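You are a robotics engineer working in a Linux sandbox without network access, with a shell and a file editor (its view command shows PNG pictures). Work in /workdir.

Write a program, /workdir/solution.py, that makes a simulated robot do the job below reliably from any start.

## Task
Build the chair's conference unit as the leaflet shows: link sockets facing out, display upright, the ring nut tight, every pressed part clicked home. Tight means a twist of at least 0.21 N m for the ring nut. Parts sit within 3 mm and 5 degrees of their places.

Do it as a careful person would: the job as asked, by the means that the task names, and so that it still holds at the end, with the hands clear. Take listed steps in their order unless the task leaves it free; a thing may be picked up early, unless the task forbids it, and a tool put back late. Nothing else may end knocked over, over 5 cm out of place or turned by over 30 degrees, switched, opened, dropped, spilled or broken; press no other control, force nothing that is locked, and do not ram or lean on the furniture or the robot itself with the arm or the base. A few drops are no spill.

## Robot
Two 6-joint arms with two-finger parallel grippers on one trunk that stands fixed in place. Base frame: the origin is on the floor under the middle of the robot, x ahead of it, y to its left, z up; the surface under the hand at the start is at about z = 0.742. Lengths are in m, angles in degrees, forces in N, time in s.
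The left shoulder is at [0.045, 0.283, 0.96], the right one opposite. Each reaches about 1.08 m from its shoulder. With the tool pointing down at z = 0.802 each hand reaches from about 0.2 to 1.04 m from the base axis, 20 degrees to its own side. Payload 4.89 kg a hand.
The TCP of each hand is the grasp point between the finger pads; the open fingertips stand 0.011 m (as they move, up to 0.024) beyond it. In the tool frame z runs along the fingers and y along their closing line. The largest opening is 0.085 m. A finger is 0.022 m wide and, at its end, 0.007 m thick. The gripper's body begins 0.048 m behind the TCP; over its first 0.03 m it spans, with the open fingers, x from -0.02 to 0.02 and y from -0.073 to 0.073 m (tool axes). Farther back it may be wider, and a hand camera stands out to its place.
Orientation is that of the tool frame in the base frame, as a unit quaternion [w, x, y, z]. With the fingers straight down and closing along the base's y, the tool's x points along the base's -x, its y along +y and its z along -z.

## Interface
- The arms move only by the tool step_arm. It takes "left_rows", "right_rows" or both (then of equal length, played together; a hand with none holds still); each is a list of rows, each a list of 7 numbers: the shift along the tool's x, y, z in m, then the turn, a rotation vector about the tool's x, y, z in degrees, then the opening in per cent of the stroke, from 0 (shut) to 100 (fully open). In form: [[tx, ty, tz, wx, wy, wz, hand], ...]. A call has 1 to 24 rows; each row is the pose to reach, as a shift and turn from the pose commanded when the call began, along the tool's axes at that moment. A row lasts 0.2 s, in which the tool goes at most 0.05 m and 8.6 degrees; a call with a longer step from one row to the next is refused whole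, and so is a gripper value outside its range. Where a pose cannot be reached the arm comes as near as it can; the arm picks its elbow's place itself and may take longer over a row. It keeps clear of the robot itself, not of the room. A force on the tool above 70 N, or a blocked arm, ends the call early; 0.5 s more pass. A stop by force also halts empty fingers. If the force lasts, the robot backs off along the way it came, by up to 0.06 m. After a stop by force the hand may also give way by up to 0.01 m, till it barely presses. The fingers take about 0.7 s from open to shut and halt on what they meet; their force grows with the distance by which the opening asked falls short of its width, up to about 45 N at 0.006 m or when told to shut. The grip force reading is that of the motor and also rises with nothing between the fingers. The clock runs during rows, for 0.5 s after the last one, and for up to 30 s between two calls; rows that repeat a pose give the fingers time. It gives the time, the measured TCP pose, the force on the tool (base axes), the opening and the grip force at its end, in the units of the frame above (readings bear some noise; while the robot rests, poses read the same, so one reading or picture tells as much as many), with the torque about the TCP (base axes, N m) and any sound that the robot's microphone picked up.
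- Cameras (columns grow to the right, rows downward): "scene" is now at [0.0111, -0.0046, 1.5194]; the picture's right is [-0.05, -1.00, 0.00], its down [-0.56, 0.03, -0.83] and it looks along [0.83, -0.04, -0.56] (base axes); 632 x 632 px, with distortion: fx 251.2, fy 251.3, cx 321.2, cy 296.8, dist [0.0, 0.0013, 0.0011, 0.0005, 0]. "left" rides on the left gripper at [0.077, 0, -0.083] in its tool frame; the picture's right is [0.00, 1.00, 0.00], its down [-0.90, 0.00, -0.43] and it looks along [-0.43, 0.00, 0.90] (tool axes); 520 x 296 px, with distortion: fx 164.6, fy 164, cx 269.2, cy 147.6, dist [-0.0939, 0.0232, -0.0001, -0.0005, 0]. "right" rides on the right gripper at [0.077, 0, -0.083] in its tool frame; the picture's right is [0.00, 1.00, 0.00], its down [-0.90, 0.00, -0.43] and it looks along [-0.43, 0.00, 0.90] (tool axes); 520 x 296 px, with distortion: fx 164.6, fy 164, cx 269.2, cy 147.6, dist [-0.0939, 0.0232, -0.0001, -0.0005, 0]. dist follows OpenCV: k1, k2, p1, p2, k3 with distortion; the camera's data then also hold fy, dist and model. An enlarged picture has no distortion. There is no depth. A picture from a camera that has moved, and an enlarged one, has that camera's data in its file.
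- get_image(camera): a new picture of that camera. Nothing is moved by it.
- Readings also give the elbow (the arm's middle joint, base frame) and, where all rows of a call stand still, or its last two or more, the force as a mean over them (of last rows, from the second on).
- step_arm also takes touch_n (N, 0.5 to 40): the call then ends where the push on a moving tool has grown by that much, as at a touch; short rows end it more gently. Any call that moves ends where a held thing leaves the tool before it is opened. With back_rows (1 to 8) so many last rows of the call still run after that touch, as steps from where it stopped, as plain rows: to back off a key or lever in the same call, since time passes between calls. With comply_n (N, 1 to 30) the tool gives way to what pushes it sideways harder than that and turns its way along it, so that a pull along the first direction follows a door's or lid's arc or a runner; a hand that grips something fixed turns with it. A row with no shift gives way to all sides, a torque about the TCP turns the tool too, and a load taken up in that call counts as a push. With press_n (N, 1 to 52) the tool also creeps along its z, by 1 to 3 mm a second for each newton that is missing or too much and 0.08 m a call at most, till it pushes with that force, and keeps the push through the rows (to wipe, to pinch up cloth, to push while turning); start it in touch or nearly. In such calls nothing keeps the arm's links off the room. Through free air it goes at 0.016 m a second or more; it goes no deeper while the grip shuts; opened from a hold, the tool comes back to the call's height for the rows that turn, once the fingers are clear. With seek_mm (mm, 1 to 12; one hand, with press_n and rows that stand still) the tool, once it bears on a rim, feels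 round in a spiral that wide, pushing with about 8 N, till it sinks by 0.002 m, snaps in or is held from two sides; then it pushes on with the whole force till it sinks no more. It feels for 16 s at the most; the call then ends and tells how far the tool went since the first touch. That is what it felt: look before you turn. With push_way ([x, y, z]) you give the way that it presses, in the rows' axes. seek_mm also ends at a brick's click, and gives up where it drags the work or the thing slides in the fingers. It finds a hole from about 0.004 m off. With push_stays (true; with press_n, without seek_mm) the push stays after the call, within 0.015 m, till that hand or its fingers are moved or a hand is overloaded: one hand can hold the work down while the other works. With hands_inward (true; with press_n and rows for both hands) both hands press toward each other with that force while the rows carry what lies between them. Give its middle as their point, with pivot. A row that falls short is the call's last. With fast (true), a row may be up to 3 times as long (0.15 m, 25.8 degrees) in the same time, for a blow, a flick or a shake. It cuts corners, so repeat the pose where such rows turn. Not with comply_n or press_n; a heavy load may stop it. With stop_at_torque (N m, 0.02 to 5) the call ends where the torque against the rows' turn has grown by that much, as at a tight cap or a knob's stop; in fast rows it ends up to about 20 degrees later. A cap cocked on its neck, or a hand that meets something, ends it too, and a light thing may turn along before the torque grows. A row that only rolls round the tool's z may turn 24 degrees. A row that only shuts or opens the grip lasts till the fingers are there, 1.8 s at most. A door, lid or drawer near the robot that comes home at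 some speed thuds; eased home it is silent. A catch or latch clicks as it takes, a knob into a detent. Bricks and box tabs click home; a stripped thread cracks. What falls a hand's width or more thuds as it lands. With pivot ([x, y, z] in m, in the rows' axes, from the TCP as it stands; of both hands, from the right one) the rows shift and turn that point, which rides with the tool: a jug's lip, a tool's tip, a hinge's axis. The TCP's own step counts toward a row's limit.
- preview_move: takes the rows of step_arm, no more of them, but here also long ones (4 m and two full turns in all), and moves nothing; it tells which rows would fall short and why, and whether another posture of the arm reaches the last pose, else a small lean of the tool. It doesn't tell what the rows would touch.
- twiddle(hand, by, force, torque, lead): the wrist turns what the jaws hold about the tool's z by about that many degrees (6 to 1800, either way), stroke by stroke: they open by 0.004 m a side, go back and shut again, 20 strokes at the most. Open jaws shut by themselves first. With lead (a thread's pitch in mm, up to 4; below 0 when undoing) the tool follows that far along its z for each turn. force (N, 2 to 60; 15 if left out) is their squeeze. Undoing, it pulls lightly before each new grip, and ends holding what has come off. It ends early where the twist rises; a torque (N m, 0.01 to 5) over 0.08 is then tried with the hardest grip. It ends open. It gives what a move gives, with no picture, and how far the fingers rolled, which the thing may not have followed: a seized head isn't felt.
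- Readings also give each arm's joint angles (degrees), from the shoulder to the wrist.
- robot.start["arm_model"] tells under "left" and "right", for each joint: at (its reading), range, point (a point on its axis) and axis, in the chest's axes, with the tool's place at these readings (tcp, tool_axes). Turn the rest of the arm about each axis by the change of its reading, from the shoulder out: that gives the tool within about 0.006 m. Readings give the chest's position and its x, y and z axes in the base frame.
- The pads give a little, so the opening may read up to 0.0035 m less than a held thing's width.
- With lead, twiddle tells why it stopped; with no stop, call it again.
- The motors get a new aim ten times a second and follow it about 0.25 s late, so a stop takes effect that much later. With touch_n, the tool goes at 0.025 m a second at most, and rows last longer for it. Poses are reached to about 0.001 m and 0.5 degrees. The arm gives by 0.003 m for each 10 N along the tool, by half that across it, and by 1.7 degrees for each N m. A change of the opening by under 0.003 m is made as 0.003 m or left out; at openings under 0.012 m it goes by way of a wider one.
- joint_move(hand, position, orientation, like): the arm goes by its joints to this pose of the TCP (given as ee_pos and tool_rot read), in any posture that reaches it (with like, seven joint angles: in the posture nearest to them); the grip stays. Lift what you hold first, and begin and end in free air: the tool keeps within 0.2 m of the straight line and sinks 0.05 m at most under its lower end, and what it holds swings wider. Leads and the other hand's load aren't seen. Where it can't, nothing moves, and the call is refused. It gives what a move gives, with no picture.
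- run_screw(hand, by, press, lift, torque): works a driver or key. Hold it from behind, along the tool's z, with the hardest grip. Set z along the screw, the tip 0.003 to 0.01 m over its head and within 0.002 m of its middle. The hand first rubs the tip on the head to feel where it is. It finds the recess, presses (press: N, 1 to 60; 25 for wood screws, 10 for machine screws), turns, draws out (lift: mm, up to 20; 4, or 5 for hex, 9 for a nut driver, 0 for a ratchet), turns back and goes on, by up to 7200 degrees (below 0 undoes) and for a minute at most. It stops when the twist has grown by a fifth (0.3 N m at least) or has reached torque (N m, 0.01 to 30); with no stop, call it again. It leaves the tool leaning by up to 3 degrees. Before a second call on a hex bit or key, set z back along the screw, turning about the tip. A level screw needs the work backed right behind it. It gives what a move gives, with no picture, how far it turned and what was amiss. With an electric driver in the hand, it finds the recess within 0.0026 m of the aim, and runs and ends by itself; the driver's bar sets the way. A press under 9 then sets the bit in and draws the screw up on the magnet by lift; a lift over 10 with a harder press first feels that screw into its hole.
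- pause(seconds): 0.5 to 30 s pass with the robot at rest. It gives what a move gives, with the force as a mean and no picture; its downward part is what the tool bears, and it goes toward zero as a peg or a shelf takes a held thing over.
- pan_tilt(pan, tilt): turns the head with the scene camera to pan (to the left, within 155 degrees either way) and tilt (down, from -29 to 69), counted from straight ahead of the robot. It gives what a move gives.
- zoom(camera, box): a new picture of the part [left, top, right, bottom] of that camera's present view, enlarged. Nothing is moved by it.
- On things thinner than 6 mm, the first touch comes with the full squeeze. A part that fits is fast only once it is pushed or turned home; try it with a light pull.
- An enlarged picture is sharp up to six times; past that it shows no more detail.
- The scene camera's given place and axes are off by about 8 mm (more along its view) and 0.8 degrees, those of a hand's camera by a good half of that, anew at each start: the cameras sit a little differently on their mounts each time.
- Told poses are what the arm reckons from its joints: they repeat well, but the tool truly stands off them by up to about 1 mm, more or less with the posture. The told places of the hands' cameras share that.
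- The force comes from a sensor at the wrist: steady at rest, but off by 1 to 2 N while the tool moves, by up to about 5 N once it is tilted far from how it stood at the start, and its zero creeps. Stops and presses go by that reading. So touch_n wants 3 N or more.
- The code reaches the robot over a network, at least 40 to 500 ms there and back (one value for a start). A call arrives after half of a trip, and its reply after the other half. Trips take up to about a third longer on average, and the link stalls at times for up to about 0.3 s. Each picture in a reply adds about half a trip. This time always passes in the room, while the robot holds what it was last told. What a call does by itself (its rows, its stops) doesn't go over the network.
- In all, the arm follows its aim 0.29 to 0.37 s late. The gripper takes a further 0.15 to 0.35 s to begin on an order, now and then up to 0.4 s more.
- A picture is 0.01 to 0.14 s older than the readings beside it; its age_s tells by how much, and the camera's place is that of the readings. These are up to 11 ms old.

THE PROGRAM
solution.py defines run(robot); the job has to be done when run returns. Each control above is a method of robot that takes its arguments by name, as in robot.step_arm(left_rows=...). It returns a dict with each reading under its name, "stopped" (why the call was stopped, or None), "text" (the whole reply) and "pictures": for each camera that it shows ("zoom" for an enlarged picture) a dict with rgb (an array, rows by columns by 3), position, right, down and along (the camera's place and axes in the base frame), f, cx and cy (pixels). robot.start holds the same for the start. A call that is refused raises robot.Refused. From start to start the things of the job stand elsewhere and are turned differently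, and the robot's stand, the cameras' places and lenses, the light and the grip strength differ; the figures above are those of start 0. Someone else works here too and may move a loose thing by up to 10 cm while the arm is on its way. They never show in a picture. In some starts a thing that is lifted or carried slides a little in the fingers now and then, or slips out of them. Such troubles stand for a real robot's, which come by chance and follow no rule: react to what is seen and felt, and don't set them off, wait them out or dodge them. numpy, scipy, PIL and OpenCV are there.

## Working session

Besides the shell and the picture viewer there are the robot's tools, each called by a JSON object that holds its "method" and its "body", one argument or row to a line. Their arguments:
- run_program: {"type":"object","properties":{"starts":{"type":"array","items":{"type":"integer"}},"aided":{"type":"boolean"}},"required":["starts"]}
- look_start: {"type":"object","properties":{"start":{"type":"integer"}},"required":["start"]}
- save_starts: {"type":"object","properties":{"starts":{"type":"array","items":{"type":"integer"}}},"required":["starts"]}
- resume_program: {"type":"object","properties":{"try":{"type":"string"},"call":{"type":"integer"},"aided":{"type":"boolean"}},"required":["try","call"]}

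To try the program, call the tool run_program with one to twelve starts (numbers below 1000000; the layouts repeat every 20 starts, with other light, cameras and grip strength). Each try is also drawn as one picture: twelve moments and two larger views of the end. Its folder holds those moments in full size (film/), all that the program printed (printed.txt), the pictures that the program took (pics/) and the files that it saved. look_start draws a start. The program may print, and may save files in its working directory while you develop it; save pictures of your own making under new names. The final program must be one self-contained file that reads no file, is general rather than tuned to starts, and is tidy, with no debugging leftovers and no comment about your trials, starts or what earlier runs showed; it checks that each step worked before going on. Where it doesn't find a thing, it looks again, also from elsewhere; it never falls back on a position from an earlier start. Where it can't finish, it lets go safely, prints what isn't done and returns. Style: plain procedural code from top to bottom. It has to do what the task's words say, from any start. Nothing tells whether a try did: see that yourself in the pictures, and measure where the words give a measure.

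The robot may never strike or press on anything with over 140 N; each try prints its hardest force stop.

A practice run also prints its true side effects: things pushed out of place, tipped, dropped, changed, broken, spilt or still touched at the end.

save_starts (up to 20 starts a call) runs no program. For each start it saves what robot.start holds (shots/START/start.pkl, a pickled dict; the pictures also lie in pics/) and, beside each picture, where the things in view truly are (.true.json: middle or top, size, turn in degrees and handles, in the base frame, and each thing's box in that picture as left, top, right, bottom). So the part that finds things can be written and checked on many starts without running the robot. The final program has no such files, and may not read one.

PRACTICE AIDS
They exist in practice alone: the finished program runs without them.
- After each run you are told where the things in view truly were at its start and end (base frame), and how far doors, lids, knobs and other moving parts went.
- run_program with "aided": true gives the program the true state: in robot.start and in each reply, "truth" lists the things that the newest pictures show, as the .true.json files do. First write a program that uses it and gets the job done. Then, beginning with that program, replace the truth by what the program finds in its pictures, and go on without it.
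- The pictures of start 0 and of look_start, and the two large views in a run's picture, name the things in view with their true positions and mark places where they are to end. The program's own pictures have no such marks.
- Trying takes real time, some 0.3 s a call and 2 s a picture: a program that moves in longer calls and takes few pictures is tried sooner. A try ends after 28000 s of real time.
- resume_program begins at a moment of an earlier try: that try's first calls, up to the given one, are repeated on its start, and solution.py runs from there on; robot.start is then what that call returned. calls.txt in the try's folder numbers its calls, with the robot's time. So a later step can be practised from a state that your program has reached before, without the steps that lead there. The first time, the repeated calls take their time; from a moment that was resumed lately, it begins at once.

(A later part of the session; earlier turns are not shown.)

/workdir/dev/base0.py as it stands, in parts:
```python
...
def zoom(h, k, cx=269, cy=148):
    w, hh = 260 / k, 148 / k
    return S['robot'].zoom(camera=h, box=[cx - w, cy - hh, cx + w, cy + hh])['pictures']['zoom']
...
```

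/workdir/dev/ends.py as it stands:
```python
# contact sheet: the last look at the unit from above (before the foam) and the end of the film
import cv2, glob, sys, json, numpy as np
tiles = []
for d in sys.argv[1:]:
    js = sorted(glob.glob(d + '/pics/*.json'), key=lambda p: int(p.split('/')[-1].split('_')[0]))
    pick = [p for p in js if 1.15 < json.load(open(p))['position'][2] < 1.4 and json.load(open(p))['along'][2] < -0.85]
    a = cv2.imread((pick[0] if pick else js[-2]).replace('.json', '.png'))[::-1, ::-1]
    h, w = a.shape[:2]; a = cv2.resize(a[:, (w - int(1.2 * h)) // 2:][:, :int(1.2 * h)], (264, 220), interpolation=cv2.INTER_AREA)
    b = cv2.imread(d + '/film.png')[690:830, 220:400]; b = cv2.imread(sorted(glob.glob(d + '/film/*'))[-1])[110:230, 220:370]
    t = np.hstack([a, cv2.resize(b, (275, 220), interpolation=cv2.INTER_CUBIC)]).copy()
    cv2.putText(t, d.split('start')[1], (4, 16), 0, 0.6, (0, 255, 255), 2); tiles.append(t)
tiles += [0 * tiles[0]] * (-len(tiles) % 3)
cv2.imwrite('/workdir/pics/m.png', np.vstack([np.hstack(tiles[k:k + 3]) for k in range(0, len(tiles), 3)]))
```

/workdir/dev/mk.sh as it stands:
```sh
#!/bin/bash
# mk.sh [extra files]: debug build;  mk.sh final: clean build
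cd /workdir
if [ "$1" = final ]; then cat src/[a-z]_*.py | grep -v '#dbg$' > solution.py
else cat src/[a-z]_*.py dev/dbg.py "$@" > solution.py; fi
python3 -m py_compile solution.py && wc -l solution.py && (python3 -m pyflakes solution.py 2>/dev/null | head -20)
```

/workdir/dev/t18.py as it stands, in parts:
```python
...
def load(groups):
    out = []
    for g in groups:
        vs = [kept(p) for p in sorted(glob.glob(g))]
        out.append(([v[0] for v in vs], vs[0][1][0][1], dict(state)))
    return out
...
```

{"method": "run_program", "body": {
  "starts": [500,501,502,503,504,505,506,507,508,518]
}}

```text
start 500: the program ran to its end; ended at 885 s after 556 calls; force stops 0; side effects: none; picture: runs/035_start500/film.png
truly, at the start (base frame, m): unit shell middle [0.84, 0.028, 0.768], turned -115.0 degrees; steel ballast middle [0.975, -0.168, 0.753], turned -73.0 degrees; main board middle [0.691, 0.267, 0.751], turned -108.0 degrees; link socket block middle [0.887, -0.222, 0.752], turned -95.0 degrees; link socket block middle [0.85, -0.329, 0.752], turned -107.0 degrees; loudspeaker driver middle [1.014, -0.321, 0.757], turned -77.0 degrees; top cover middle [0.93, 0.293, 0.753], turned -97.0 degrees; display module middle [0.807, 0.339, 0.749], turned -60.0 degrees; ring nut middle [0.908, -0.165, 0.747], turned -98.0 degrees; speaker grille middle [0.812, -0.223, 0.749], turned -92.0 degrees; green vote key middle [0.666, -0.139, 0.748], turned -123.0 degrees; yellow vote key middle [0.707, -0.211, 0.748], turned -105.0 degrees; orange vote key middle [0.853, -0.159, 0.748], turned -126.0 degrees; blue priority key middle [0.759, -0.286, 0.748], turned -59.0 degrees; red talk key middle [0.677, -0.347, 0.748], turned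 -142.0 degrees; volume knob middle [0.81, -0.16, 0.75], turned -130.0 degrees
truly, at the end (base frame, m): unit shell middle [0.841, 0.028, 0.768], turned -115.0 degrees; main board middle [0.824, -0.009, 0.764], turned -115.0 degrees; link socket block middle [0.888, -0.03, 0.758], turned -115.0 degrees; link socket block middle [0.905, 0.004, 0.758], turned -117.0 degrees; loudspeaker driver middle [0.895, 0.066, 0.763], turned -58.0 degrees; top cover middle [0.856, 0.021, 0.782], turned -115.0 degrees; display module middle [0.843, -0.018, 0.774], turned -115.0 degrees; ring nut middle [0.864, -0.065, 0.789], turned -101.0 degrees; speaker grille middle [0.895, 0.066, 0.787], turned -72.0 degrees; green vote key middle [0.853, 0.111, 0.791], turned -103.0 degrees; yellow vote key middle [0.841, 0.085, 0.791], turned -70.0 degrees; orange vote key middle [0.829, 0.06, 0.791], turned -122.0 degrees; blue priority key middle [0.813, 0.025, 0.79], turned -115.0 degrees; red talk key middle [0.791, -0.02, 0.79], turned -115.0 degrees; volume knob middle [0.901, 0.008, 0.792], turned -125.0 degrees; short gooseneck middle [0.864, -0.065, 0.914], turned -160.0 degrees
Setback: the ballast is not rightly in the fingers.
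The conference unit is built.

start 501: the program ran to its end; ended at 965 s after 591 calls; force stops 0; side effects: none; picture: runs/035_start501/film.png
truly, at the start (base frame, m): unit shell middle [0.866, 0.076, 0.768], turned -102.0 degrees; steel ballast middle [0.983, -0.109, 0.753], turned -74.0 degrees; main board middle [0.819, 0.266, 0.751], turned -105.0 degrees; link socket block middle [0.983, -0.183, 0.752], turned -119.0 degrees; link socket block middle [0.935, -0.251, 0.752], turned -97.0 degrees; loudspeaker driver middle [0.91, -0.354, 0.757], turned -125.0 degrees; top cover middle [1.037, 0.32, 0.753], turned -95.0 degrees; display module middle [0.793, 0.395, 0.749], turned -100.0 degrees; ring nut middle [0.891, -0.082, 0.747], turned -65.0 degrees; speaker grille middle [0.86, -0.153, 0.749], turned -87.0 degrees; green vote key middle [0.793, -0.064, 0.748], turned -114.0 degrees; yellow vote key middle [0.875, -0.225, 0.748], turned -100.0 degrees; orange vote key middle [0.804, -0.141, 0.748], turned -72.0 degrees; blue priority key middle [0.736, -0.202, 0.748], turned -65.0 degrees; red talk key middle [0.651, -0.217, 0.748], turned -99.0 degrees; volume knob middle [0.881, -0.28, 0.75], turned -61.0 degrees
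truly, at the end (base frame, m): unit shell middle [0.866, 0.076, 0.768], turned -103.0 degrees; steel ballast middle [0.856, 0.13, 0.759], turned -103.0 degrees; main board middle [0.857, 0.037, 0.764], turned -102.0 degrees; link socket block middle [0.925, 0.03, 0.758], turned -102.0 degrees; link socket block middle [0.933, 0.068, 0.758], turned -103.0 degrees; loudspeaker driver middle [0.91, 0.126, 0.763], turned -92.0 degrees; top cover middle [0.882, 0.073, 0.782], turned -103.0 degrees; display module middle [0.877, 0.033, 0.774], turned -103.0 degrees; ring nut middle [0.909, -0.009, 0.789], turned -70.0 degrees; speaker grille middle [0.91, 0.127, 0.787], turned -70.0 degrees; green vote key middle [0.859, 0.16, 0.79], turned -52.0 degrees; yellow vote key middle [0.853, 0.133, 0.79], turned -52.0 degrees; orange vote key middle [0.847, 0.106, 0.79], turned -55.0 degrees; blue priority key middle [0.839, 0.069, 0.791], turned -103.0 degrees; red talk key middle [0.828, 0.02, 0.79], turned -102.0 degrees; volume knob middle [0.929, 0.071, 0.792], turned -28.0 degrees
Setback: the ballast is not rightly in the fingers.
The conference unit is built.

start 502: the program ran to its end; ended at 976 s after 551 calls; force stops 0; side effects: none; picture: runs/035_start502/film.png
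truly, at the start (base frame, m): unit shell middle [0.833, 0.138, 0.768], turned -101.0 degrees; steel ballast middle [0.925, -0.029, 0.753], turned -57.0 degrees; main board middle [0.698, 0.334, 0.751], turned -91.0 degrees; link socket block middle [0.828, -0.107, 0.752], turned -109.0 degrees; link socket block middle [0.9, -0.2, 0.752], turned -98.0 degrees; loudspeaker driver middle [1.01, -0.265, 0.757], turned -128.0 degrees; top cover middle [0.883, 0.419, 0.753], turned -85.0 degrees; display module middle [0.693, 0.472, 0.749], turned -115.0 degrees; ring nut middle [0.831, -0.01, 0.747], turned -86.0 degrees; speaker grille middle [0.714, -0.104, 0.749], turned -108.0 degrees; green vote key middle [0.724, -0.019, 0.748], turned -125.0 degrees; yellow vote key middle [0.648, -0.125, 0.748], turned -93.0 degrees; orange vote key middle [0.789, -0.039, 0.748], turned -111.0 degrees; blue priority key middle [0.798, -0.223, 0.748], turned -99.0 degrees; red talk key middle [0.696, -0.178, 0.748], turned -78.0 degrees; volume knob middle [0.887, -0.095, 0.75], turned -86.0 degrees
truly, at the end (base frame, m): unit shell middle [0.832, 0.139, 0.768], turned -101.0 degrees; steel ballast middle [0.82, 0.193, 0.759], turned -101.0 degrees; main board middle [0.824, 0.1, 0.764], turned -101.0 degrees; link socket block middle [0.9, 0.132, 0.758], turned -102.0 degrees; link socket block middle [0.893, 0.095, 0.758], turned -101.0 degrees; loudspeaker driver middle [0.876, 0.19, 0.763], turned -93.0 degrees; top cover middle [0.848, 0.136, 0.782], turned -101.0 degrees; display module middle [0.844, 0.096, 0.774], turned -101.0 degrees; ring nut middle [0.877, 0.055, 0.789], turned -103.0 degrees; speaker grille middle [0.875, 0.19, 0.787], turned -89.0 degrees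; green vote key middle [0.823, 0.223, 0.79], turned -45.0 degrees; yellow vote key middle [0.818, 0.195, 0.791], turned -14.0 degrees; orange vote key middle [0.812, 0.168, 0.79], turned -92.0 degrees; blue priority key middle [0.805, 0.13, 0.79], turned -101.0 degrees; red talk key middle [0.795, 0.081, 0.79], turned -101.0 degrees; volume knob middle [0.895, 0.135, 0.792], turned -67.0 degrees
The conference unit is built.

start 503: the program ran to its end; ended at 1227 s after 705 calls; force stops 0; side effects: none; picture: runs/035_start503/film.png
truly, at the start (base frame, m): unit shell middle [0.85, 0.062, 0.768], turned -99.0 degrees; steel ballast middle [0.982, -0.169, 0.753], turned -55.0 degrees; main board middle [0.775, 0.244, 0.751], turned -100.0 degrees; link socket block middle [0.941, -0.247, 0.752], turned -110.0 degrees; link socket block middle [0.963, -0.326, 0.752], turned -127.0 degrees; loudspeaker driver middle [1.036, -0.268, 0.757], turned -80.0 degrees; top cover middle [1.02, 0.292, 0.753], turned -83.0 degrees; display module middle [0.756, 0.361, 0.749], turned -85.0 degrees; ring nut middle [0.871, -0.149, 0.747], turned -66.0 degrees; speaker grille middle [0.869, -0.223, 0.749], turned -101.0 degrees; green vote key middle [0.7, -0.179, 0.748], turned -72.0 degrees; yellow vote key middle [0.812, -0.182, 0.748], turned -104.0 degrees; orange vote key middle [0.9, -0.075, 0.748], turned -73.0 degrees; blue priority key middle [0.733, -0.221, 0.748], turned -79.0 degrees; red talk key middle [0.638, -0.314, 0.748], turned -65.0 degrees; volume knob middle [0.877, -0.313, 0.75], turned -87.0 degrees
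truly, at the end (base frame, m): unit shell middle [0.849, 0.061, 0.768], turned -100.0 degrees; steel ballast middle [0.836, 0.115, 0.759], turned -100.0 degrees; main board middle [0.842, 0.022, 0.764], turned -100.0 degrees; link socket block middle [0.91, 0.018, 0.758], turned -100.0 degrees; link socket block middle [0.917, 0.055, 0.758], turned -102.0 degrees; loudspeaker driver middle [0.89, 0.112, 0.763], turned -45.0 degrees; top cover middle [0.865, 0.059, 0.782], turned -100.0 degrees; display module middle [0.863, 0.018, 0.774], turned -100.0 degrees; ring nut middle [0.896, -0.022, 0.789], turned -69.0 degrees; speaker grille middle [0.891, 0.113, 0.787], turned -59.0 degrees; green vote key middle [0.838, 0.145, 0.79], turned -52.0 degrees; yellow vote key middle [0.834, 0.117, 0.79], turned -69.0 degrees; orange vote key middle [0.829, 0.089, 0.791], turned -113.0 degrees; blue priority key middle [0.822, 0.052, 0.791], turned -100.0 degrees; red talk key middle [0.814, 0.003, 0.79], turned -100.0 degrees; volume knob middle [0.912, 0.059, 0.792], turned -51.0 degrees
Setback: the socket 1 has slid in the fingers.
Setback: the right arm was stopped: stopped in row 9 (right hand): the held thing left the tool.
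The conference unit is built.

start 504: the program ran to its end; ended at 1158 s after 711 calls; force stops 0; side effects: none; picture: runs/035_start504/film.png
truly, at the start (base frame, m): unit shell middle [0.856, 0.142, 0.768], turned -83.0 degrees; steel ballast middle [0.907, -0.055, 0.753], turned -91.0 degrees; main board middle [0.751, 0.338, 0.751], turned -109.0 degrees; link socket block middle [0.922, -0.113, 0.752], turned -82.0 degrees; link socket block middle [0.928, -0.171, 0.752], turned -116.0 degrees; loudspeaker driver middle [0.959, -0.25, 0.757], turned -106.0 degrees; top cover middle [0.964, 0.407, 0.753], turned -90.0 degrees; display module middle [0.842, 0.501, 0.749], turned -113.0 degrees; ring nut middle [0.816, -0.023, 0.747], turned -83.0 degrees; speaker grille middle [0.84, -0.111, 0.749], turned -93.0 degrees; green vote key middle [0.701, -0.093, 0.748], turned -115.0 degrees; yellow vote key middle [0.771, -0.138, 0.748], turned -115.0 degrees; orange vote key middle [0.753, 0.006, 0.748], turned -99.0 degrees; blue priority key middle [0.819, -0.171, 0.748], turned -66.0 degrees; red talk key middle [0.702, -0.147, 0.748], turned -74.0 degrees; volume knob middle [0.903, -0.246, 0.75], turned -69.0 degrees
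truly, at the end (base frame, m): unit shell middle [0.855, 0.143, 0.768], turned -83.0 degrees; steel ballast middle [0.827, 0.19, 0.759], turned -83.0 degrees; main board middle [0.86, 0.102, 0.764], turned -83.0 degrees; link socket block middle [0.926, 0.12, 0.758], turned -83.0 degrees; link socket block middle [0.922, 0.157, 0.758], turned -85.0 degrees; loudspeaker driver middle [0.88, 0.204, 0.763], turned -70.0 degrees; top cover middle [0.871, 0.145, 0.782], turned -83.0 degrees; display module middle [0.88, 0.105, 0.774], turned -83.0 degrees; ring nut middle [0.924, 0.077, 0.789], turned -129.0 degrees; speaker grille middle [0.88, 0.205, 0.787], turned -71.0 degrees; green vote key middle [0.821, 0.219, 0.79], turned -139.0 degrees; yellow vote key middle [0.824, 0.192, 0.791], turned -139.0 degrees; orange vote key middle [0.828, 0.164, 0.791], turned -92.0 degrees; blue priority key middle [0.832, 0.126, 0.791], turned -83.0 degrees; red talk key middle [0.839, 0.077, 0.791], turned -83.0 degrees; volume knob middle [0.916, 0.159, 0.792], turned -31.0 degrees
Setback: the driver is not rightly in the fingers.
Setback: the display is not where it was seen.
Setback: the grille is not where it was seen.
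Setback: the nut is not where it was seen.
Setback: the left arm was stopped: stopped in row 4 (left hand): the held thing left the tool.
Setback: the knob is not rightly in the fingers.
The conference unit is built.

start 505: the program ran to its end; ended at 1428 s after 792 calls; force stops 0; side effects: none; picture: runs/035_start505/film.png
truly, at the start (base frame, m): unit shell middle [0.806, 0.095, 0.768], turned -92.0 degrees; steel ballast middle [0.922, -0.006, 0.753], turned -77.0 degrees; main board middle [0.736, 0.32, 0.751], turned -89.0 degrees; link socket block middle [0.992, -0.024, 0.752], turned -41.0 degrees; link socket block middle [0.899, -0.075, 0.752], turned -124.0 degrees; loudspeaker driver middle [0.923, -0.272, 0.757], turned -93.0 degrees; top cover middle [0.905, 0.348, 0.753], turned -99.0 degrees; display module middle [0.669, 0.468, 0.749], turned -115.0 degrees; ring nut middle [0.814, -0.057, 0.747], turned -79.0 degrees; speaker grille middle [0.844, -0.152, 0.749], turned -94.0 degrees; green vote key middle [0.688, -0.055, 0.748], turned -72.0 degrees; yellow vote key middle [0.695, -0.1, 0.748], turned -82.0 degrees; orange vote key middle [0.767, -0.066, 0.748], turned -71.0 degrees; blue priority key middle [0.713, -0.194, 0.748], turned -121.0 degrees; red talk key middle [0.702, -0.25, 0.748], turned -101.0 degrees; volume knob middle [0.911, -0.147, 0.75], turned -81.0 degrees
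truly, at the end (base frame, m): unit shell middle [0.807, 0.095, 0.768], turned -92.0 degrees; steel ballast middle [0.787, 0.147, 0.759], turned -92.0 degrees; main board middle [0.805, 0.056, 0.764], turned -92.0 degrees; link socket block middle [0.875, 0.099, 0.758], turned -94.0 degrees; loudspeaker driver middle [0.84, 0.152, 0.763], turned 31.0 degrees; top cover middle [0.824, 0.095, 0.782], turned -92.0 degrees; display module middle [0.826, 0.055, 0.774], turned -92.0 degrees; ring nut middle [0.865, 0.019, 0.789], turned -38.0 degrees; speaker grille middle [0.841, 0.152, 0.787], turned -65.0 degrees; green vote key middle [0.785, 0.176, 0.791], turned -29.0 degrees; yellow vote key middle [0.784, 0.148, 0.79], turned -38.0 degrees; orange vote key middle [0.783, 0.12, 0.791], turned -73.0 degrees; blue priority key middle [0.782, 0.082, 0.79], turned -92.0 degrees; red talk key middle [0.781, 0.032, 0.791], turned -92.0 degrees; volume knob middle [0.87, 0.101, 0.792], turned -67.0 degrees; short gooseneck middle [0.865, 0.019, 0.914], turned -167.0 degrees
Setback: the right arm was stopped: stopped in row 13 (right hand): the held thing left the tool.
Setback: the left arm was stopped: stopped in row 4 (left hand): the held thing left the tool.
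Setback: the left arm was stopped: stopped in row 9 (left hand): the held thing left the tool.
Setback: the right arm was stopped: stopped in row 6 (right hand): the held thing left the tool.
The conference unit is built.

start 506: the program ran to its end; ended at 972 s after 626 calls; force stops 0; side effects: none; picture: runs/035_start506/film.png
truly, at the start (base frame, m): unit shell middle [0.846, 0.057, 0.768], turned -111.0 degrees; steel ballast middle [0.953, -0.137, 0.753], turned -118.0 degrees; main board middle [0.77, 0.275, 0.751], turned -88.0 degrees; link socket block middle [1.0, -0.227, 0.752], turned -93.0 degrees; link socket block middle [0.934, -0.204, 0.752], turned -95.0 degrees; loudspeaker driver middle [0.967, -0.331, 0.757], turned -75.0 degrees; top cover middle [0.942, 0.317, 0.753], turned -91.0 degrees; display module middle [0.734, 0.403, 0.749], turned -72.0 degrees; ring nut middle [0.866, -0.128, 0.747], turned -75.0 degrees; speaker grille middle [0.843, -0.19, 0.749], turned -93.0 degrees; green vote key middle [0.706, -0.154, 0.748], turned -68.0 degrees; yellow vote key middle [0.778, -0.252, 0.748], turned -92.0 degrees; orange vote key middle [0.798, -0.106, 0.748], turned -94.0 degrees; blue priority key middle [0.723, -0.207, 0.748], turned -59.0 degrees; red talk key middle [0.882, -0.265, 0.748], turned -80.0 degrees; volume knob middle [0.81, -0.291, 0.75], turned -90.0 degrees
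truly, at the end (base frame, m): unit shell middle [0.845, 0.057, 0.768], turned -111.0 degrees; steel ballast middle [0.843, 0.112, 0.759], turned -111.0 degrees; main board middle [0.831, 0.02, 0.764], turned -111.0 degrees; link socket block middle [0.897, 0.003, 0.758], turned -111.0 degrees; link socket block middle [0.911, 0.038, 0.758], turned -113.0 degrees; loudspeaker driver middle [0.896, 0.099, 0.763], turned -36.0 degrees; top cover middle [0.86, 0.051, 0.782], turned -111.0 degrees; display module middle [0.85, 0.012, 0.774], turned -110.0 degrees; ring nut middle [0.875, -0.034, 0.789], turned -86.0 degrees; speaker grille middle [0.896, 0.1, 0.787], turned -69.0 degrees; green vote key middle [0.851, 0.141, 0.79], turned 1.0 degrees; yellow vote key middle [0.841, 0.115, 0.791], turned 39.0 degrees; orange vote key middle [0.831, 0.088, 0.79], turned -85.0 degrees; blue priority key middle [0.817, 0.053, 0.79], turned -111.0 degrees; red talk key middle [0.799, 0.006, 0.79], turned -111.0 degrees; volume knob middle [0.906, 0.042, 0.792], turned -51.0 degrees
Setback: the yellow key is not rightly in the fingers.
Setback: the yellow key has slid in the fingers.
Setback: the yellow key has slid in the fingers.
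The conference unit is built.

start 507: the program ran to its end; ended at 1082 s after 549 calls; force stops 0; side effects: none; picture: runs/035_start507/film.png
truly, at the start (base frame, m): unit shell middle [0.825, 0.383, 0.768], turned -82.0 degrees; steel ballast middle [0.931, 0.219, 0.753], turned -44.0 degrees; main board middle [0.627, 0.536, 0.751], turned -49.0 degrees; link socket block middle [0.988, 0.168, 0.752], turned -68.0 degrees; link socket block middle [0.897, 0.112, 0.752], turned -110.0 degrees; loudspeaker driver middle [0.957, -0.007, 0.757], turned -78.0 degrees; top cover middle [0.777, 0.629, 0.753], turned -73.0 degrees; display module middle [0.529, 0.654, 0.749], turned -99.0 degrees; ring nut middle [0.858, 0.205, 0.747], turned -63.0 degrees; speaker grille middle [0.827, 0.131, 0.749], turned -74.0 degrees; green vote key middle [0.8, 0.197, 0.748], turned -46.0 degrees; yellow vote key middle [0.739, 0.099, 0.748], turned -65.0 degrees; orange vote key middle [0.727, 0.18, 0.748], turned -88.0 degrees; blue priority key middle [0.803, -0.007, 0.748], turned -79.0 degrees; red talk key middle [0.763, -0.016, 0.748], turned -74.0 degrees; volume knob middle [0.833, 0.038, 0.75], turned -54.0 degrees
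truly, at the end (base frame, m): unit shell middle [0.826, 0.383, 0.768], turned -82.0 degrees; main board middle [0.831, 0.343, 0.764], turned -82.0 degrees; link socket block middle [0.892, 0.398, 0.758], turned -82.0 degrees; loudspeaker driver middle [0.85, 0.444, 0.763], turned -26.0 degrees; top cover middle [0.842, 0.385, 0.782], turned -82.0 degrees; display module middle [0.852, 0.346, 0.774], turned -82.0 degrees; ring nut middle [0.896, 0.318, 0.789], turned -62.0 degrees; speaker grille middle [0.85, 0.444, 0.787], turned -51.0 degrees; green vote key middle [0.791, 0.458, 0.791], turned -1.0 degrees; yellow vote key middle [0.794, 0.43, 0.791], turned 17.0 degrees; orange vote key middle [0.798, 0.403, 0.791], turned -65.0 degrees; blue priority key middle [0.803, 0.365, 0.79], turned -82.0 degrees; red talk key middle [0.81, 0.315, 0.791], turned -82.0 degrees; volume knob middle [0.887, 0.399, 0.792], turned -31.0 degrees; short gooseneck middle [0.896, 0.318, 0.914], turned -172.0 degrees; foam windshield middle [0.896, 0.318, 1.037], turned -54.0 degrees
Setback: the left arm was stopped: stopped in row 7 (left hand): the force on the tool changed by as much as was asked.
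The conference unit is built.

start 508: the program ran to its end; ended at 963 s after 562 calls; force stops 0; side effects: none; picture: runs/035_start508/film.png
truly, at the start (base frame, m): unit shell middle [0.873, 0.092, 0.768], turned -71.0 degrees; steel ballast middle [0.946, -0.083, 0.753], turned -78.0 degrees; main board middle [0.727, 0.309, 0.751], turned -117.0 degrees; link socket block middle [0.935, -0.159, 0.752], turned -65.0 degrees; link socket block middle [0.872, -0.247, 0.752], turned -107.0 degrees; loudspeaker driver middle [0.951, -0.314, 0.757], turned -98.0 degrees; top cover middle [0.925, 0.332, 0.753], turned -94.0 degrees; display module middle [0.818, 0.478, 0.749], turned -109.0 degrees; ring nut middle [0.856, -0.069, 0.747], turned -65.0 degrees; speaker grille middle [0.838, -0.141, 0.749], turned -103.0 degrees; green vote key middle [0.77, -0.116, 0.748], turned -100.0 degrees; yellow vote key middle [0.726, -0.071, 0.748], turned -79.0 degrees; orange vote key middle [0.78, -0.058, 0.748], turned -78.0 degrees; blue priority key middle [0.811, -0.231, 0.748], turned -47.0 degrees; red talk key middle [0.671, -0.276, 0.748], turned -92.0 degrees; volume knob middle [0.888, -0.205, 0.75], turned -94.0 degrees
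truly, at the end (base frame, m): unit shell middle [0.872, 0.092, 0.768], turned -72.0 degrees; main board middle [0.884, 0.053, 0.764], turned -72.0 degrees; link socket block middle [0.935, 0.119, 0.758], turned -73.0 degrees; loudspeaker driver middle [0.884, 0.157, 0.763], turned -64.0 degrees; top cover middle [0.887, 0.097, 0.782], turned -72.0 degrees; display module middle [0.904, 0.06, 0.774], turned -71.0 degrees; ring nut middle [0.953, 0.041, 0.789], turned -98.0 degrees; speaker grille middle [0.884, 0.157, 0.787], turned -84.0 degrees; green vote key middle [0.823, 0.16, 0.791], turned -111.0 degrees; yellow vote key middle [0.832, 0.133, 0.79], turned -91.0 degrees; orange vote key middle [0.841, 0.107, 0.791], turned -59.0 degrees; blue priority key middle [0.853, 0.071, 0.791], turned -71.0 degrees; red talk key middle [0.869, 0.023, 0.791], turned -71.0 degrees; volume knob middle [0.928, 0.119, 0.792], turned -60.0 degrees; short gooseneck middle [0.953, 0.041, 0.914], turned 169.0 degrees; foam windshield middle [0.953, 0.041, 1.037], turned -77.0 degrees
The conference unit is built.

start 518: the program ran to its end; ended at 982 s after 608 calls; force stops 0; side effects: none; picture: runs/035_start518/film.png
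truly, at the start (base frame, m): unit shell middle [0.855, 0.229, 0.768], turned -80.0 degrees; steel ballast middle [0.931, 0.064, 0.753], turned -68.0 degrees; main board middle [0.648, 0.422, 0.751], turned -78.0 degrees; link socket block middle [0.975, -0.001, 0.752], turned -31.0 degrees; link socket block middle [0.918, -0.032, 0.752], turned -81.0 degrees; loudspeaker driver middle [0.936, -0.12, 0.757], turned -76.0 degrees; top cover middle [0.834, 0.484, 0.753], turned -93.0 degrees; display module middle [0.667, 0.558, 0.749], turned -91.0 degrees; ring nut middle [0.836, 0.082, 0.747], turned -87.0 degrees; speaker grille middle [0.849, -0.005, 0.749], turned -103.0 degrees; green vote key middle [0.672, 0.076, 0.748], turned -51.0 degrees; yellow vote key middle [0.677, -0.022, 0.748], turned -100.0 degrees; orange vote key middle [0.711, 0.084, 0.748], turned -58.0 degrees; blue priority key middle [0.667, -0.064, 0.748], turned -53.0 degrees; red talk key middle [0.736, -0.196, 0.748], turned -56.0 degrees; volume knob middle [0.835, -0.105, 0.75], turned -61.0 degrees
truly, at the end (base frame, m): unit shell middle [0.854, 0.229, 0.768], turned -80.0 degrees; steel ballast middle [0.823, 0.275, 0.759], turned -80.0 degrees; main board middle [0.86, 0.19, 0.764], turned -80.0 degrees; link socket block middle [0.926, 0.209, 0.758], turned -80.0 degrees; link socket block middle [0.92, 0.247, 0.758], turned -81.0 degrees; loudspeaker driver middle [0.875, 0.291, 0.763], turned -21.0 degrees; top cover middle [0.869, 0.232, 0.782], turned -80.0 degrees; display module middle [0.881, 0.194, 0.774], turned -80.0 degrees; ring nut middle [0.926, 0.167, 0.789], turned -143.0 degrees; speaker grille middle [0.875, 0.292, 0.787], turned -78.0 degrees; green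 vote key middle [0.815, 0.303, 0.791], turned -86.0 degrees; yellow vote key middle [0.82, 0.276, 0.79], turned -120.0 degrees; orange vote key middle [0.825, 0.248, 0.791], turned -48.0 degrees; blue priority key middle [0.831, 0.211, 0.79], turned -80.0 degrees; red talk key middle [0.84, 0.162, 0.79], turned -80.0 degrees; volume knob middle [0.913, 0.248, 0.792], turned -36.0 degrees
Setback: the ballast is not rightly in the fingers.
Setback: the grille is not where it was seen.
The conference unit is built.
```

```bash
cd /workdir && python3 dev/ends.py runs/035_*
```

```text
(no output)
```

View /workdir/pics/m.png

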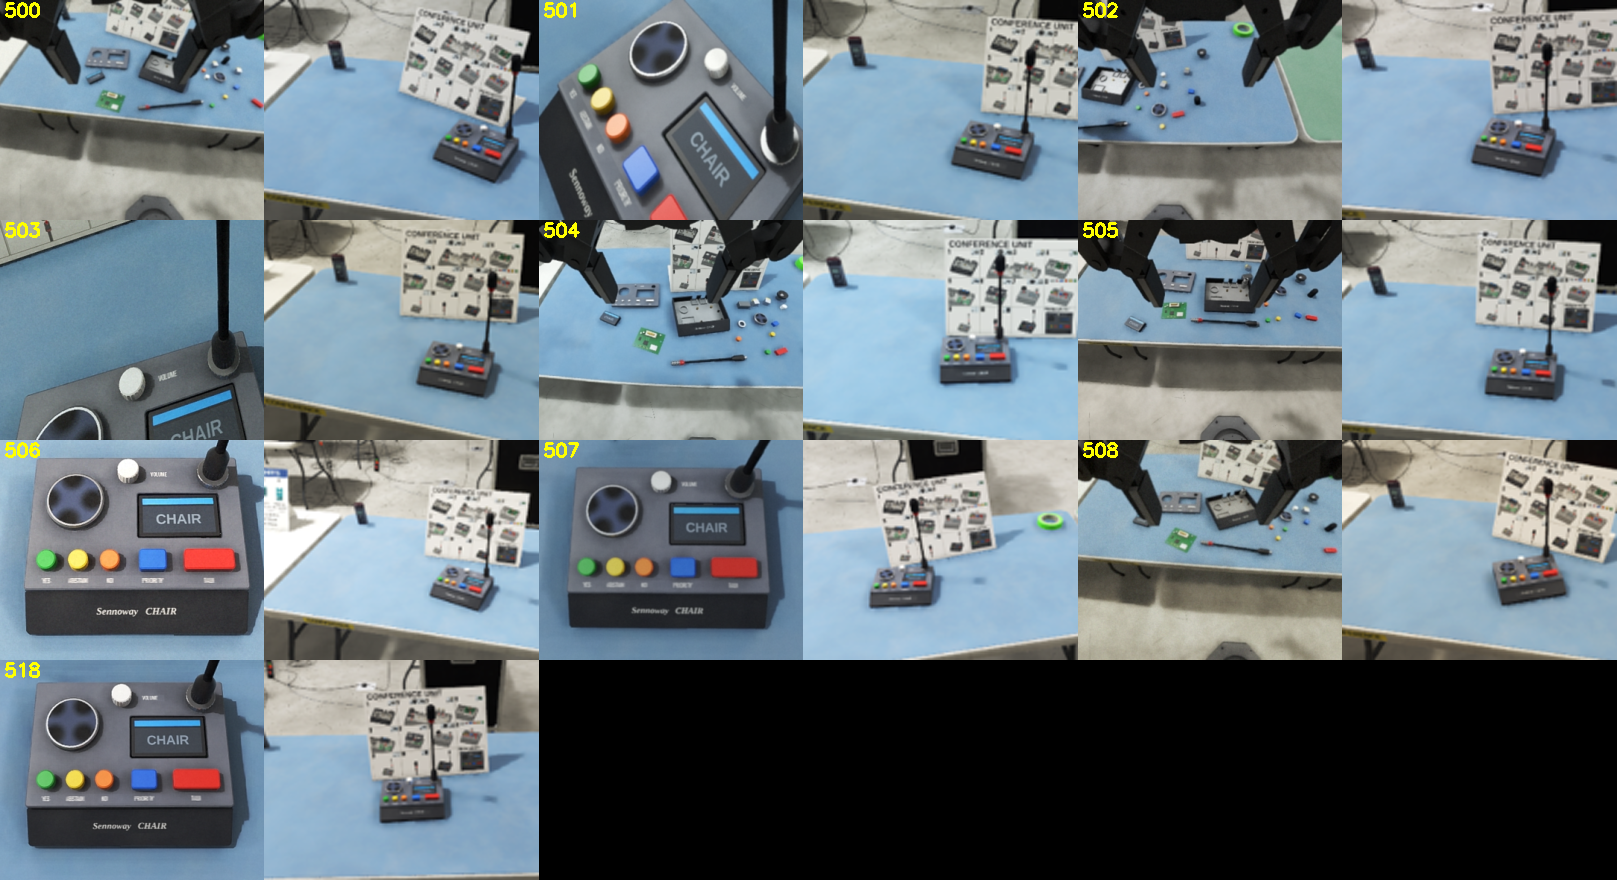

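```bash
cd /workdir && grep -vE "^[0-9]+ [0-9.]+ s [a-z_]+$" runs/035_*/calls.txt | cut -c1-170 | head -50; ls runs/035_start504/pics | wc -l; ls runs/035_start504/pics | grep png | tr '\n' ' ' | cut -c1-900
```

```text
416
000_left.png 000_right.png 000_scene.png 005_zoom.png 006_zoom.png 007_zoom.png 008_zoom.png 009_zoom.png 010_zoom.png 011_zoom.png 012_zoom.png 015_zoom.png 017_zoom.png 020_zoom.png 024_zoom.png 028_zoom.png 032_zoom.png 043_zoom.png 044_zoom.png 045_zoom.png 046_zoom.png 047_zoom.png 048_zoom.png 049_zoom.png 050_zoom.png 054_zoom.png 057_zoom.png 059_zoom.png 063_zoom.png 067_zoom.png 071_zoom.png 083_zoom.png 085_zoom.png 090_zoom.png 116_zoom.png 117_zoom.png 118_zoom.png 119_zoom.png 120_zoom.png 121_zoom.png 122_zoom.png 123_zoom.png 126_zoom.png 128_zoom.png 130_zoom.png 133_zoom.png 137_zoom.png 141_zoom.png 142_zoom.png 154_zoom.png 155_zoom.png 158_zoom.png 161_zoom.png 165_zoom.png 169_zoom.png 170_zoom.png 182_zoom.png 183_zoom.png 186_zoom.png 188_zoom.png 193_zoom.png 196_zoom.png 197_zoom.png 208_zoom.png 209_zoom.png 212_zoom.png 214_zoom.png 219_zoom.png 222_zoom.png 2
```

```bash
cd /workdir && cat > dev/pre.py <<'EOF'
# for each overview after the first two: the two pictures before it and the first after
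import cv2, glob, sys, json, numpy as np
rows = []
for d in sys.argv[1:]:
    js = sorted(glob.glob(d + '/pics/*zoom.json'), key=lambda p: int(p.split('/')[-1].split('_')[0]))
    head = [json.load(open(p))['position'][2] > 1.45 and json.load(open(p))['position'][0] < 0.2 for p in js]
    firsts = [k for k in range(len(js)) if head[k] and (k == 0 or not head[k - 1])][2:]
    for k in firsts:
        t = []
        for j in (k - 2, k - 1, k + 8):
            a = cv2.resize(cv2.imread(js[j].replace('.json', '.png'))[::-1, ::-1], (260, 148), interpolation=cv2.INTER_AREA).copy()
            cv2.putText(a, d.split('start')[1] + '/' + js[j].split('/')[-1][:3], (4, 14), 0, 0.5, (0, 255, 255), 1); t.append(a)
        rows.append(np.hstack(t))
rows += [0 * rows[0]] * (len(rows) % 2)
cv2.imwrite('/workdir/pics/m.png', np.vstack([np.hstack(rows[k:k + 2]) for k in range(0, len(rows), 2)]))
EOF
python3 dev/pre.py runs/035_start{500,501,518,504,506,507}
```

```text
(no output)
```

View /workdir/pics/m.png

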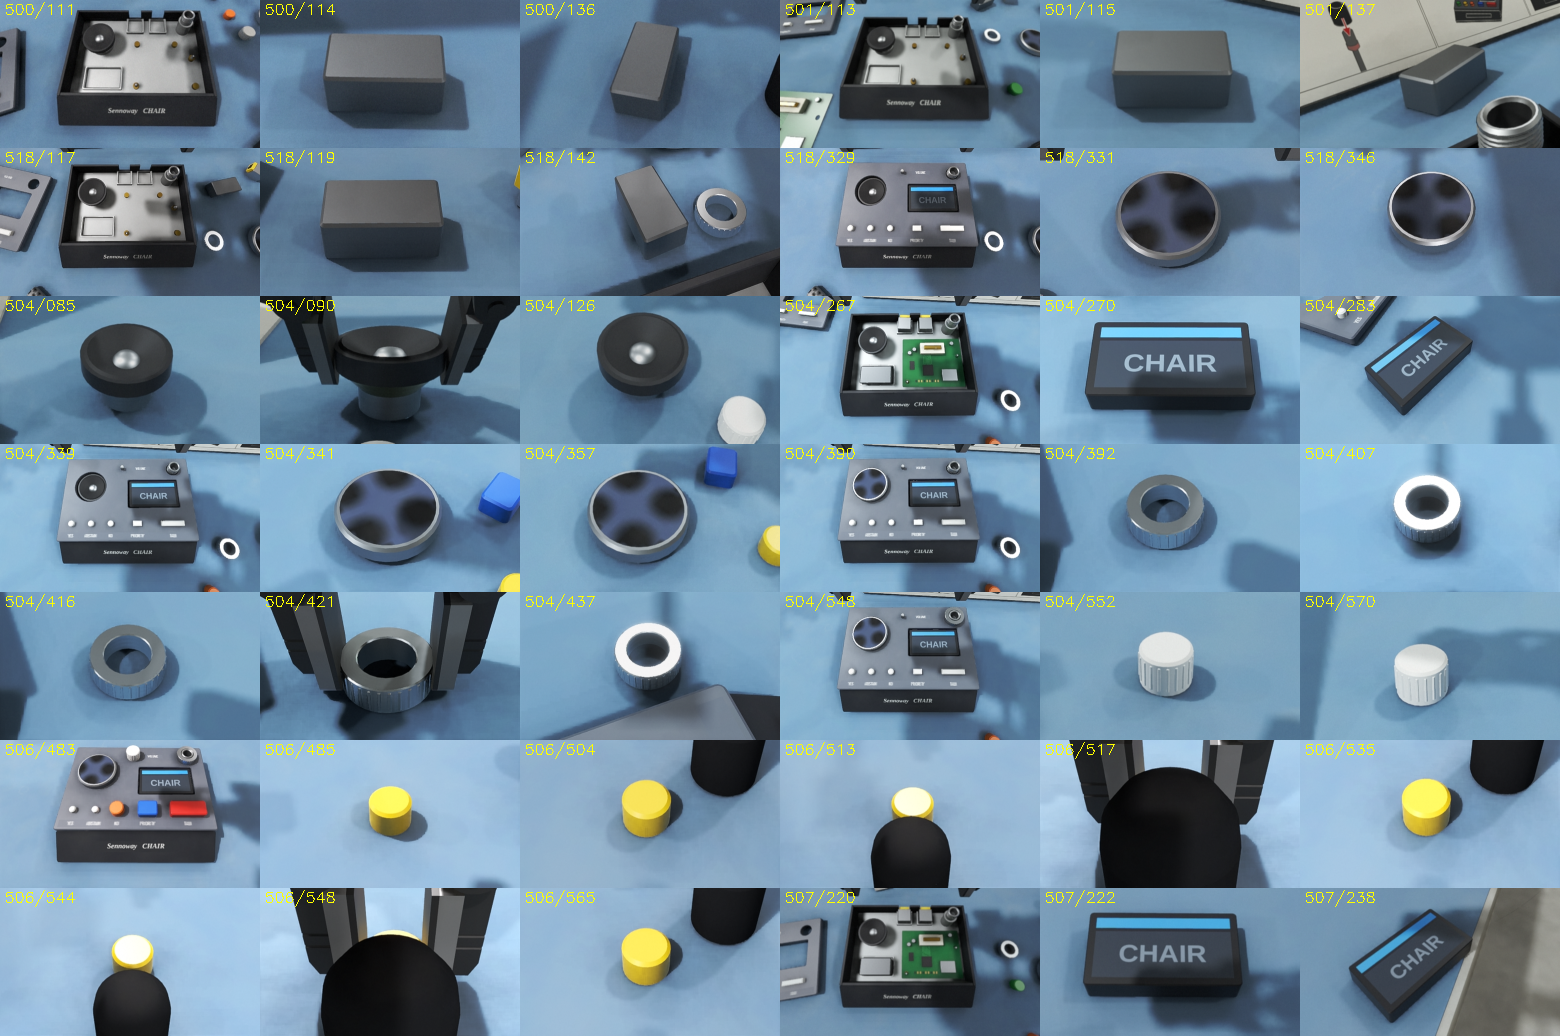

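```bash
cd /workdir && cp solution.py old/final_035.py && cat > dev/x8.py <<'EOF'

_build_in = build_in
def build_in(name):
    if name == "nut": raise SystemError
    _build_in(name)
_run = run
def run(robot):
    with suppress(SystemError): _run(robot)
EOF
bash dev/mk.sh dev/x8.py
```

```text
1954 solution.py
```

{"method": "run_program", "body": {
  "starts": [504,518],
  "aided": true
}}

```text
start 504: the program ran to its end; ended at 522 s after 340 calls; force stops 0; side effects: none; picture: runs/036_start504/film.png
truly, at the start (base frame, m): unit shell middle [0.856, 0.142, 0.768], turned -83.0 degrees; steel ballast middle [0.907, -0.055, 0.753], turned -91.0 degrees; main board middle [0.751, 0.338, 0.751], turned -109.0 degrees; link socket block middle [0.922, -0.113, 0.752], turned -82.0 degrees; link socket block middle [0.928, -0.171, 0.752], turned -116.0 degrees; loudspeaker driver middle [0.959, -0.25, 0.757], turned -106.0 degrees; top cover middle [0.964, 0.407, 0.753], turned -90.0 degrees; display module middle [0.842, 0.501, 0.749], turned -113.0 degrees; ring nut middle [0.816, -0.023, 0.747], turned -83.0 degrees; speaker grille middle [0.84, -0.111, 0.749], turned -93.0 degrees; green vote key middle [0.701, -0.093, 0.748], turned -115.0 degrees; yellow vote key middle [0.771, -0.138, 0.748], turned -115.0 degrees; orange vote key middle [0.753, 0.006, 0.748], turned -99.0 degrees; blue priority key middle [0.819, -0.171, 0.748], turned -66.0 degrees; red talk key middle [0.702, -0.147, 0.748], turned -74.0 degrees; volume knob middle [0.903, -0.246, 0.75], turned -69.0 degrees
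truly, at the end (base frame, m): unit shell middle [0.856, 0.142, 0.768], turned -83.0 degrees; steel ballast middle [0.827, 0.19, 0.759], turned -83.0 degrees; main board middle [0.861, 0.102, 0.764], turned -82.0 degrees; link socket block middle [0.927, 0.119, 0.758], turned -82.0 degrees; link socket block middle [0.923, 0.157, 0.758], turned -84.0 degrees; loudspeaker driver middle [0.881, 0.203, 0.763], turned -69.0 degrees; top cover middle [0.872, 0.144, 0.782], turned -83.0 degrees; display module middle [0.881, 0.105, 0.774], turned -82.0 degrees; ring nut middle [0.816, -0.023, 0.747], turned -83.0 degrees; speaker grille middle [0.88, 0.204, 0.787], turned -71.0 degrees; green vote key middle [0.701, -0.093, 0.748], turned -115.0 degrees; yellow vote key middle [0.771, -0.138, 0.748], turned -115.0 degrees; orange vote key middle [0.753, 0.006, 0.748], turned -99.0 degrees; blue priority key middle [0.819, -0.171, 0.748], turned -66.0 degrees; red talk key middle [0.702, -0.147, 0.748], turned -74.0 degrees; volume knob middle [0.903, -0.246, 0.75], turned -69.0 degrees
Setback: the board has slid in the fingers.
Setback: the display is not rightly in the fingers.

start 518: the program ran to its end; ended at 441 s after 295 calls; force stops 0; side effects: none; picture: runs/036_start518/film.png
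truly, at the start (base frame, m): unit shell middle [0.855, 0.229, 0.768], turned -80.0 degrees; steel ballast middle [0.931, 0.064, 0.753], turned -68.0 degrees; main board middle [0.648, 0.422, 0.751], turned -78.0 degrees; link socket block middle [0.975, -0.001, 0.752], turned -31.0 degrees; link socket block middle [0.918, -0.032, 0.752], turned -81.0 degrees; loudspeaker driver middle [0.936, -0.12, 0.757], turned -76.0 degrees; top cover middle [0.834, 0.484, 0.753], turned -93.0 degrees; display module middle [0.667, 0.558, 0.749], turned -91.0 degrees; ring nut middle [0.836, 0.082, 0.747], turned -87.0 degrees; speaker grille middle [0.849, -0.005, 0.749], turned -103.0 degrees; green vote key middle [0.672, 0.076, 0.748], turned -51.0 degrees; yellow vote key middle [0.677, -0.022, 0.748], turned -100.0 degrees; orange vote key middle [0.711, 0.084, 0.748], turned -58.0 degrees; blue priority key middle [0.667, -0.064, 0.748], turned -53.0 degrees; red talk key middle [0.736, -0.196, 0.748], turned -56.0 degrees; volume knob middle [0.835, -0.105, 0.75], turned -61.0 degrees
truly, at the end (base frame, m): unit shell middle [0.855, 0.229, 0.768], turned -80.0 degrees; steel ballast middle [0.824, 0.274, 0.759], turned -80.0 degrees; main board middle [0.862, 0.189, 0.764], turned -80.0 degrees; link socket block middle [0.927, 0.209, 0.758], turned -79.0 degrees; link socket block middle [0.92, 0.247, 0.758], turned -81.0 degrees; loudspeaker driver middle [0.876, 0.291, 0.763], turned -20.0 degrees; top cover middle [0.87, 0.231, 0.782], turned -80.0 degrees; display module middle [0.883, 0.192, 0.774], turned -80.0 degrees; ring nut middle [0.836, 0.082, 0.747], turned -87.0 degrees; speaker grille middle [0.876, 0.291, 0.787], turned -77.0 degrees; green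 vote key middle [0.672, 0.076, 0.748], turned -51.0 degrees; yellow vote key middle [0.677, -0.022, 0.748], turned -100.0 degrees; orange vote key middle [0.711, 0.084, 0.748], turned -58.0 degrees; blue priority key middle [0.667, -0.064, 0.748], turned -53.0 degrees; red talk key middle [0.736, -0.196, 0.748], turned -56.0 degrees; volume knob middle [0.835, -0.105, 0.75], turned -61.0 degrees
```

```bash
cd /workdir && cp old/final_035.py solution.py; for s in 504 518; do grep -E " cal |SEEN|CAL|FELT|DISAG|TAKE| seen|TROUBLE" runs/036_start$s/log.txt | cut -c1-150 | tr -s ' '; done
```

```text
 15 25.7 cal [ 0.2 0.12 -0.03 -0.81 -0.5 -0.16] 0.90 1230
 17 30.1 cal [-1.59 -0.09 0.34 0.09 -0.54 -0.08] 0.85 1189
 20 35.6 cal [-0.2 0.5 -2.41 -0.32 -0.87 -0.6 ] 0.75 1086
 23 41.2 cal [ 0.73 0.17 0.05 -0.98 0.46 -0.14] 0.92 1118
 26 46.7 cal [-0.55 1.09 0.39 -0.71 -0.4 -0.11] 0.90 1217
 26 46.7 DISAGREE 0.86 [np.float64(0.8518465749698323), np.float64(0.9159709035499479), np.float64(0.17944218069522277), np.float64(0.8503132810828
 26 46.7 SEEN left [-2.53 -2.42 0.8 -0.28 0.55 0.2 ] [872.52 144.36 746.31] -82.89
 33 58.2 FELT left 0 -4.34 741.97
 34 59.7 CAL left [-2.5 -4.13 4.73 -0.24 0.54 0.19] [872.46 144.36 741.97] -82.88
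 48 79.5 cal [-0.56 -0.07 0.17 -0.14 -0.02 -0.02] 0.82 1203
 50 83.9 cal [-8.66 -4.65 3.2 -0.22 0.05 0.04] 0.82 981
 53 89.4 cal [-0.88 -0.01 1.69 0.13 0.04 -0.06] 0.81 1090
 56 95.0 cal [ 5.14 -5.83 3.74 -0.01 0.08 -0.02] 0.84 965
 59 100.7 cal [-0.72 -0.17 0.51 0.04 0.05 -0.04] 0.82 1173
 59 100.7 SEEN right [ 3.37 -1.1 -5.77 0.05 0.08 -0.11] [872.71 144.67 743.94] -82.83
 66 111.5 FELT right 15 -2.19 741.75
 67 113.2 CAL right [ 3.35 -3.49 -4.69 -0.08 0.09 -0.13] [872.4 144.45 741.75] -82.82
 69 119.9 TAKE driver right 7 35 35 8.05
 71 123.9 seen [-1.74 0.74 0. 0. 0. -0. ] 0.88 T[ 0.2 -0.6 0.3] top -0.2 yaw 0
 95 156.2 TAKE ballast right 4 20 20 4.86
 97 159.4 seen [-0.87 0.85 -0. -0. -0. -0.15] 0.88 T[0.1 0.2 0.3] top 0.3 yaw 0
 120 189.0 TAKE socket 1 right 7 35 35 10.02
 122 192.5 seen [-0.88 0.66 -0. -0. 0. 0.52] 0.80 T[-0.1 -1.6 0.3] top 1.0 yaw 0
 145 221.8 TAKE socket 2 right 6 30 30 7.33
 147 225.2 seen [-0.93 1.06 -0. -0. 0. 0.8 ] 0.75 T[-0.2 -1.7 0.3] top 1.0 yaw -0
 170 254.1 TAKE board left 1 5 5 2.32
 174 265.4 seen [ 0.53 0.82 -0. -0. 0. -0.24] 0.94 T[-0.1 -0. 0. ] top 0.7 yaw 0
 181 276.5 TROUBLE the board has slid in the fingers
 220 331.8 TAKE board left 2 10 10 0.71
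 222 340.4 seen [-0.05 0.14 0. 0. -0. 0.04] 0.93 T[ 0.4 -0.3 0. ] top 0.7 yaw -0
 243 367.3 TAKE display left 1 5 5 0.53
 245 371.3 seen [ 0.44 0.69 0. 0. 0. -0.4 ] 0.93 T[ 0.4 -0.4 0. ] top 0.0 yaw 0
 248 378.1 TROUBLE the display is not rightly in the fingers
 268 408.6 TAKE display left 2 10 10 0.85
 270 424.1 seen [-0.24 0.61 -0. 0. 0. 0.01] 0.91 T[ 0.2 -0.5 0. ] top -0.1 yaw 0
 292 455.2 TAKE cover left 2 10 10 2.08
 294 458.7 seen [ 0.34 -0.43 0. -0. -0. -0.18] 0.98 T[ 0.5 0. -5. ] top 1.5 yaw 1
 316 487.2 TAKE grille left 3 15 15 1.74
 318 490.8 seen [-1.11 0.79 0. 0. 0. 0. ] 0.92 T[ 0.4 -0. 0. ] top -0.3 yaw 0
 15 23.0 cal [-0.81 -0.36 1.49 -0.44 0.13 -0.07] 0.88 1231
 17 27.0 cal [ 1.91 0.61 1.86 -0.48 0.11 0.06] 0.85 1184
 20 32.6 cal [-1.78 -3.78 -0.42 -0.24 0.45 0.37] 0.82 1092
 22 37.1 cal [-0.59 0.97 -0.4 0.27 -1.12 0.59] 0.81 1124
 25 42.6 cal [ 0.47 1.31 2. -0.36 0.23 -0.09] 0.88 1232
 25 42.6 SEEN left [ 1.54 -3.48 8.69 -0.22 -0.44 -0.12] [870.64 231.16 742.57] -79.48
 31 52.2 FELT left 0 -0.70 741.87
 32 53.8 CAL left [ 1.55 -4.01 9.24 -0.28 -0.44 -0.12] [870.67 231.14 741.87] -79.49
 46 73.4 cal [-0.38 -0.6 0.98 -0.41 -0.56 -0.22] 0.86 1185
 48 77.8 cal [-10.97 0.26 3.52 0.53 -0.28 -0.3 ] 0.88 968
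 51 83.4 cal [-0.89 0.45 1.78 -0.35 -0.65 -0.39] 0.88 1071
 54 89.0 cal [ 1.81 -6.47 1.27 -0.89 0.35 0.75] 0.74 873
 57 94.6 cal [-0.75 0.32 1.65 -0.32 -0.62 -0.35] 0.88 1103
 57 94.6 DISAGREE 0.89 [np.float64(0.9300462697227263), np.float64(0.18609811352145578), np.float64(0.9260095423934006), np.float64(0.8750807880200
 57 94.6 SEEN right [ 6.23 0.71 -4.62 -0.48 -0.09 0.52] [870.06 231.77 740.45] -79.54
 62 103.9 FELT right 25 1.04 741.49
 63 105.4 CAL right [ 6.05 1.68 -5.12 -0.47 -0.1 0.52] [870.32 231.72 741.48] -79.54
 65 110.7 TAKE driver left 6 30 30 9.51
 70 124.7 seen [-0.59 -0.83 0. 0. 0. -0. ] 0.72 T[ 0.4 -0.8 0.1] top -0.4 yaw 0
 93 155.6 TAKE ballast left 4 20 20 3.01
 95 158.8 seen [-0.43 0.67 -0. -0. -0. 0.58] 0.94 T[0.1 0.3 0.1] top 0.1 yaw -0
 117 187.5 TAKE socket 1 left 4 20 20 4.38
 119 191.3 seen [-0.87 -0.08 0. -0. 0. -1.18] 0.86 T[ 0.6 -0.6 0.1] top 0.8 yaw -0
 142 220.9 TAKE socket 2 left 100 25 25 11.71
 144 229.9 seen [-0.02 0.29 0. -0. 0. -0.69] 0.82 T[-0.8 -0.9 0.1] top 0.8 yaw 0
 167 264.3 TAKE socket 2 left 4 20 20 2.99
 170 269.7 seen [-0.92 0.93 0. -0. 0. 0.13] 0.85 T[-0.1 -0.9 0.1] top 0.8 yaw 0
 199 306.5 TAKE board left 0 0 0 0.06
 201 310.1 seen [ 0.37 1.46 0. 0. -0. 0.09] 0.92 T[0.7 0.3 0.1] top 0.8 yaw 0
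 223 338.5 TAKE display left 0 0 0 0.20
 225 342.8 seen [ 0.07 2.17 0. 0. -0. -0.03] 0.73 T[ 0.6 -0.7 0.1] top 0.1 yaw -0
 247 374.5 TAKE cover left 0 0 0 1.27
 249 377.8 seen [ 0.89 1.26 0. 0. -0. 0. ] 0.81 T[-0.4 -0.4 -4.9] top 1.6 yaw -1
 271 406.7 TAKE grille left 1 5 5 0.34
 273 410.0 seen [-0.75 -0.02 0. 0. 0. -0. ] 0.82 T[0.2 0.1 0.1] top -0.2 yaw 0
```

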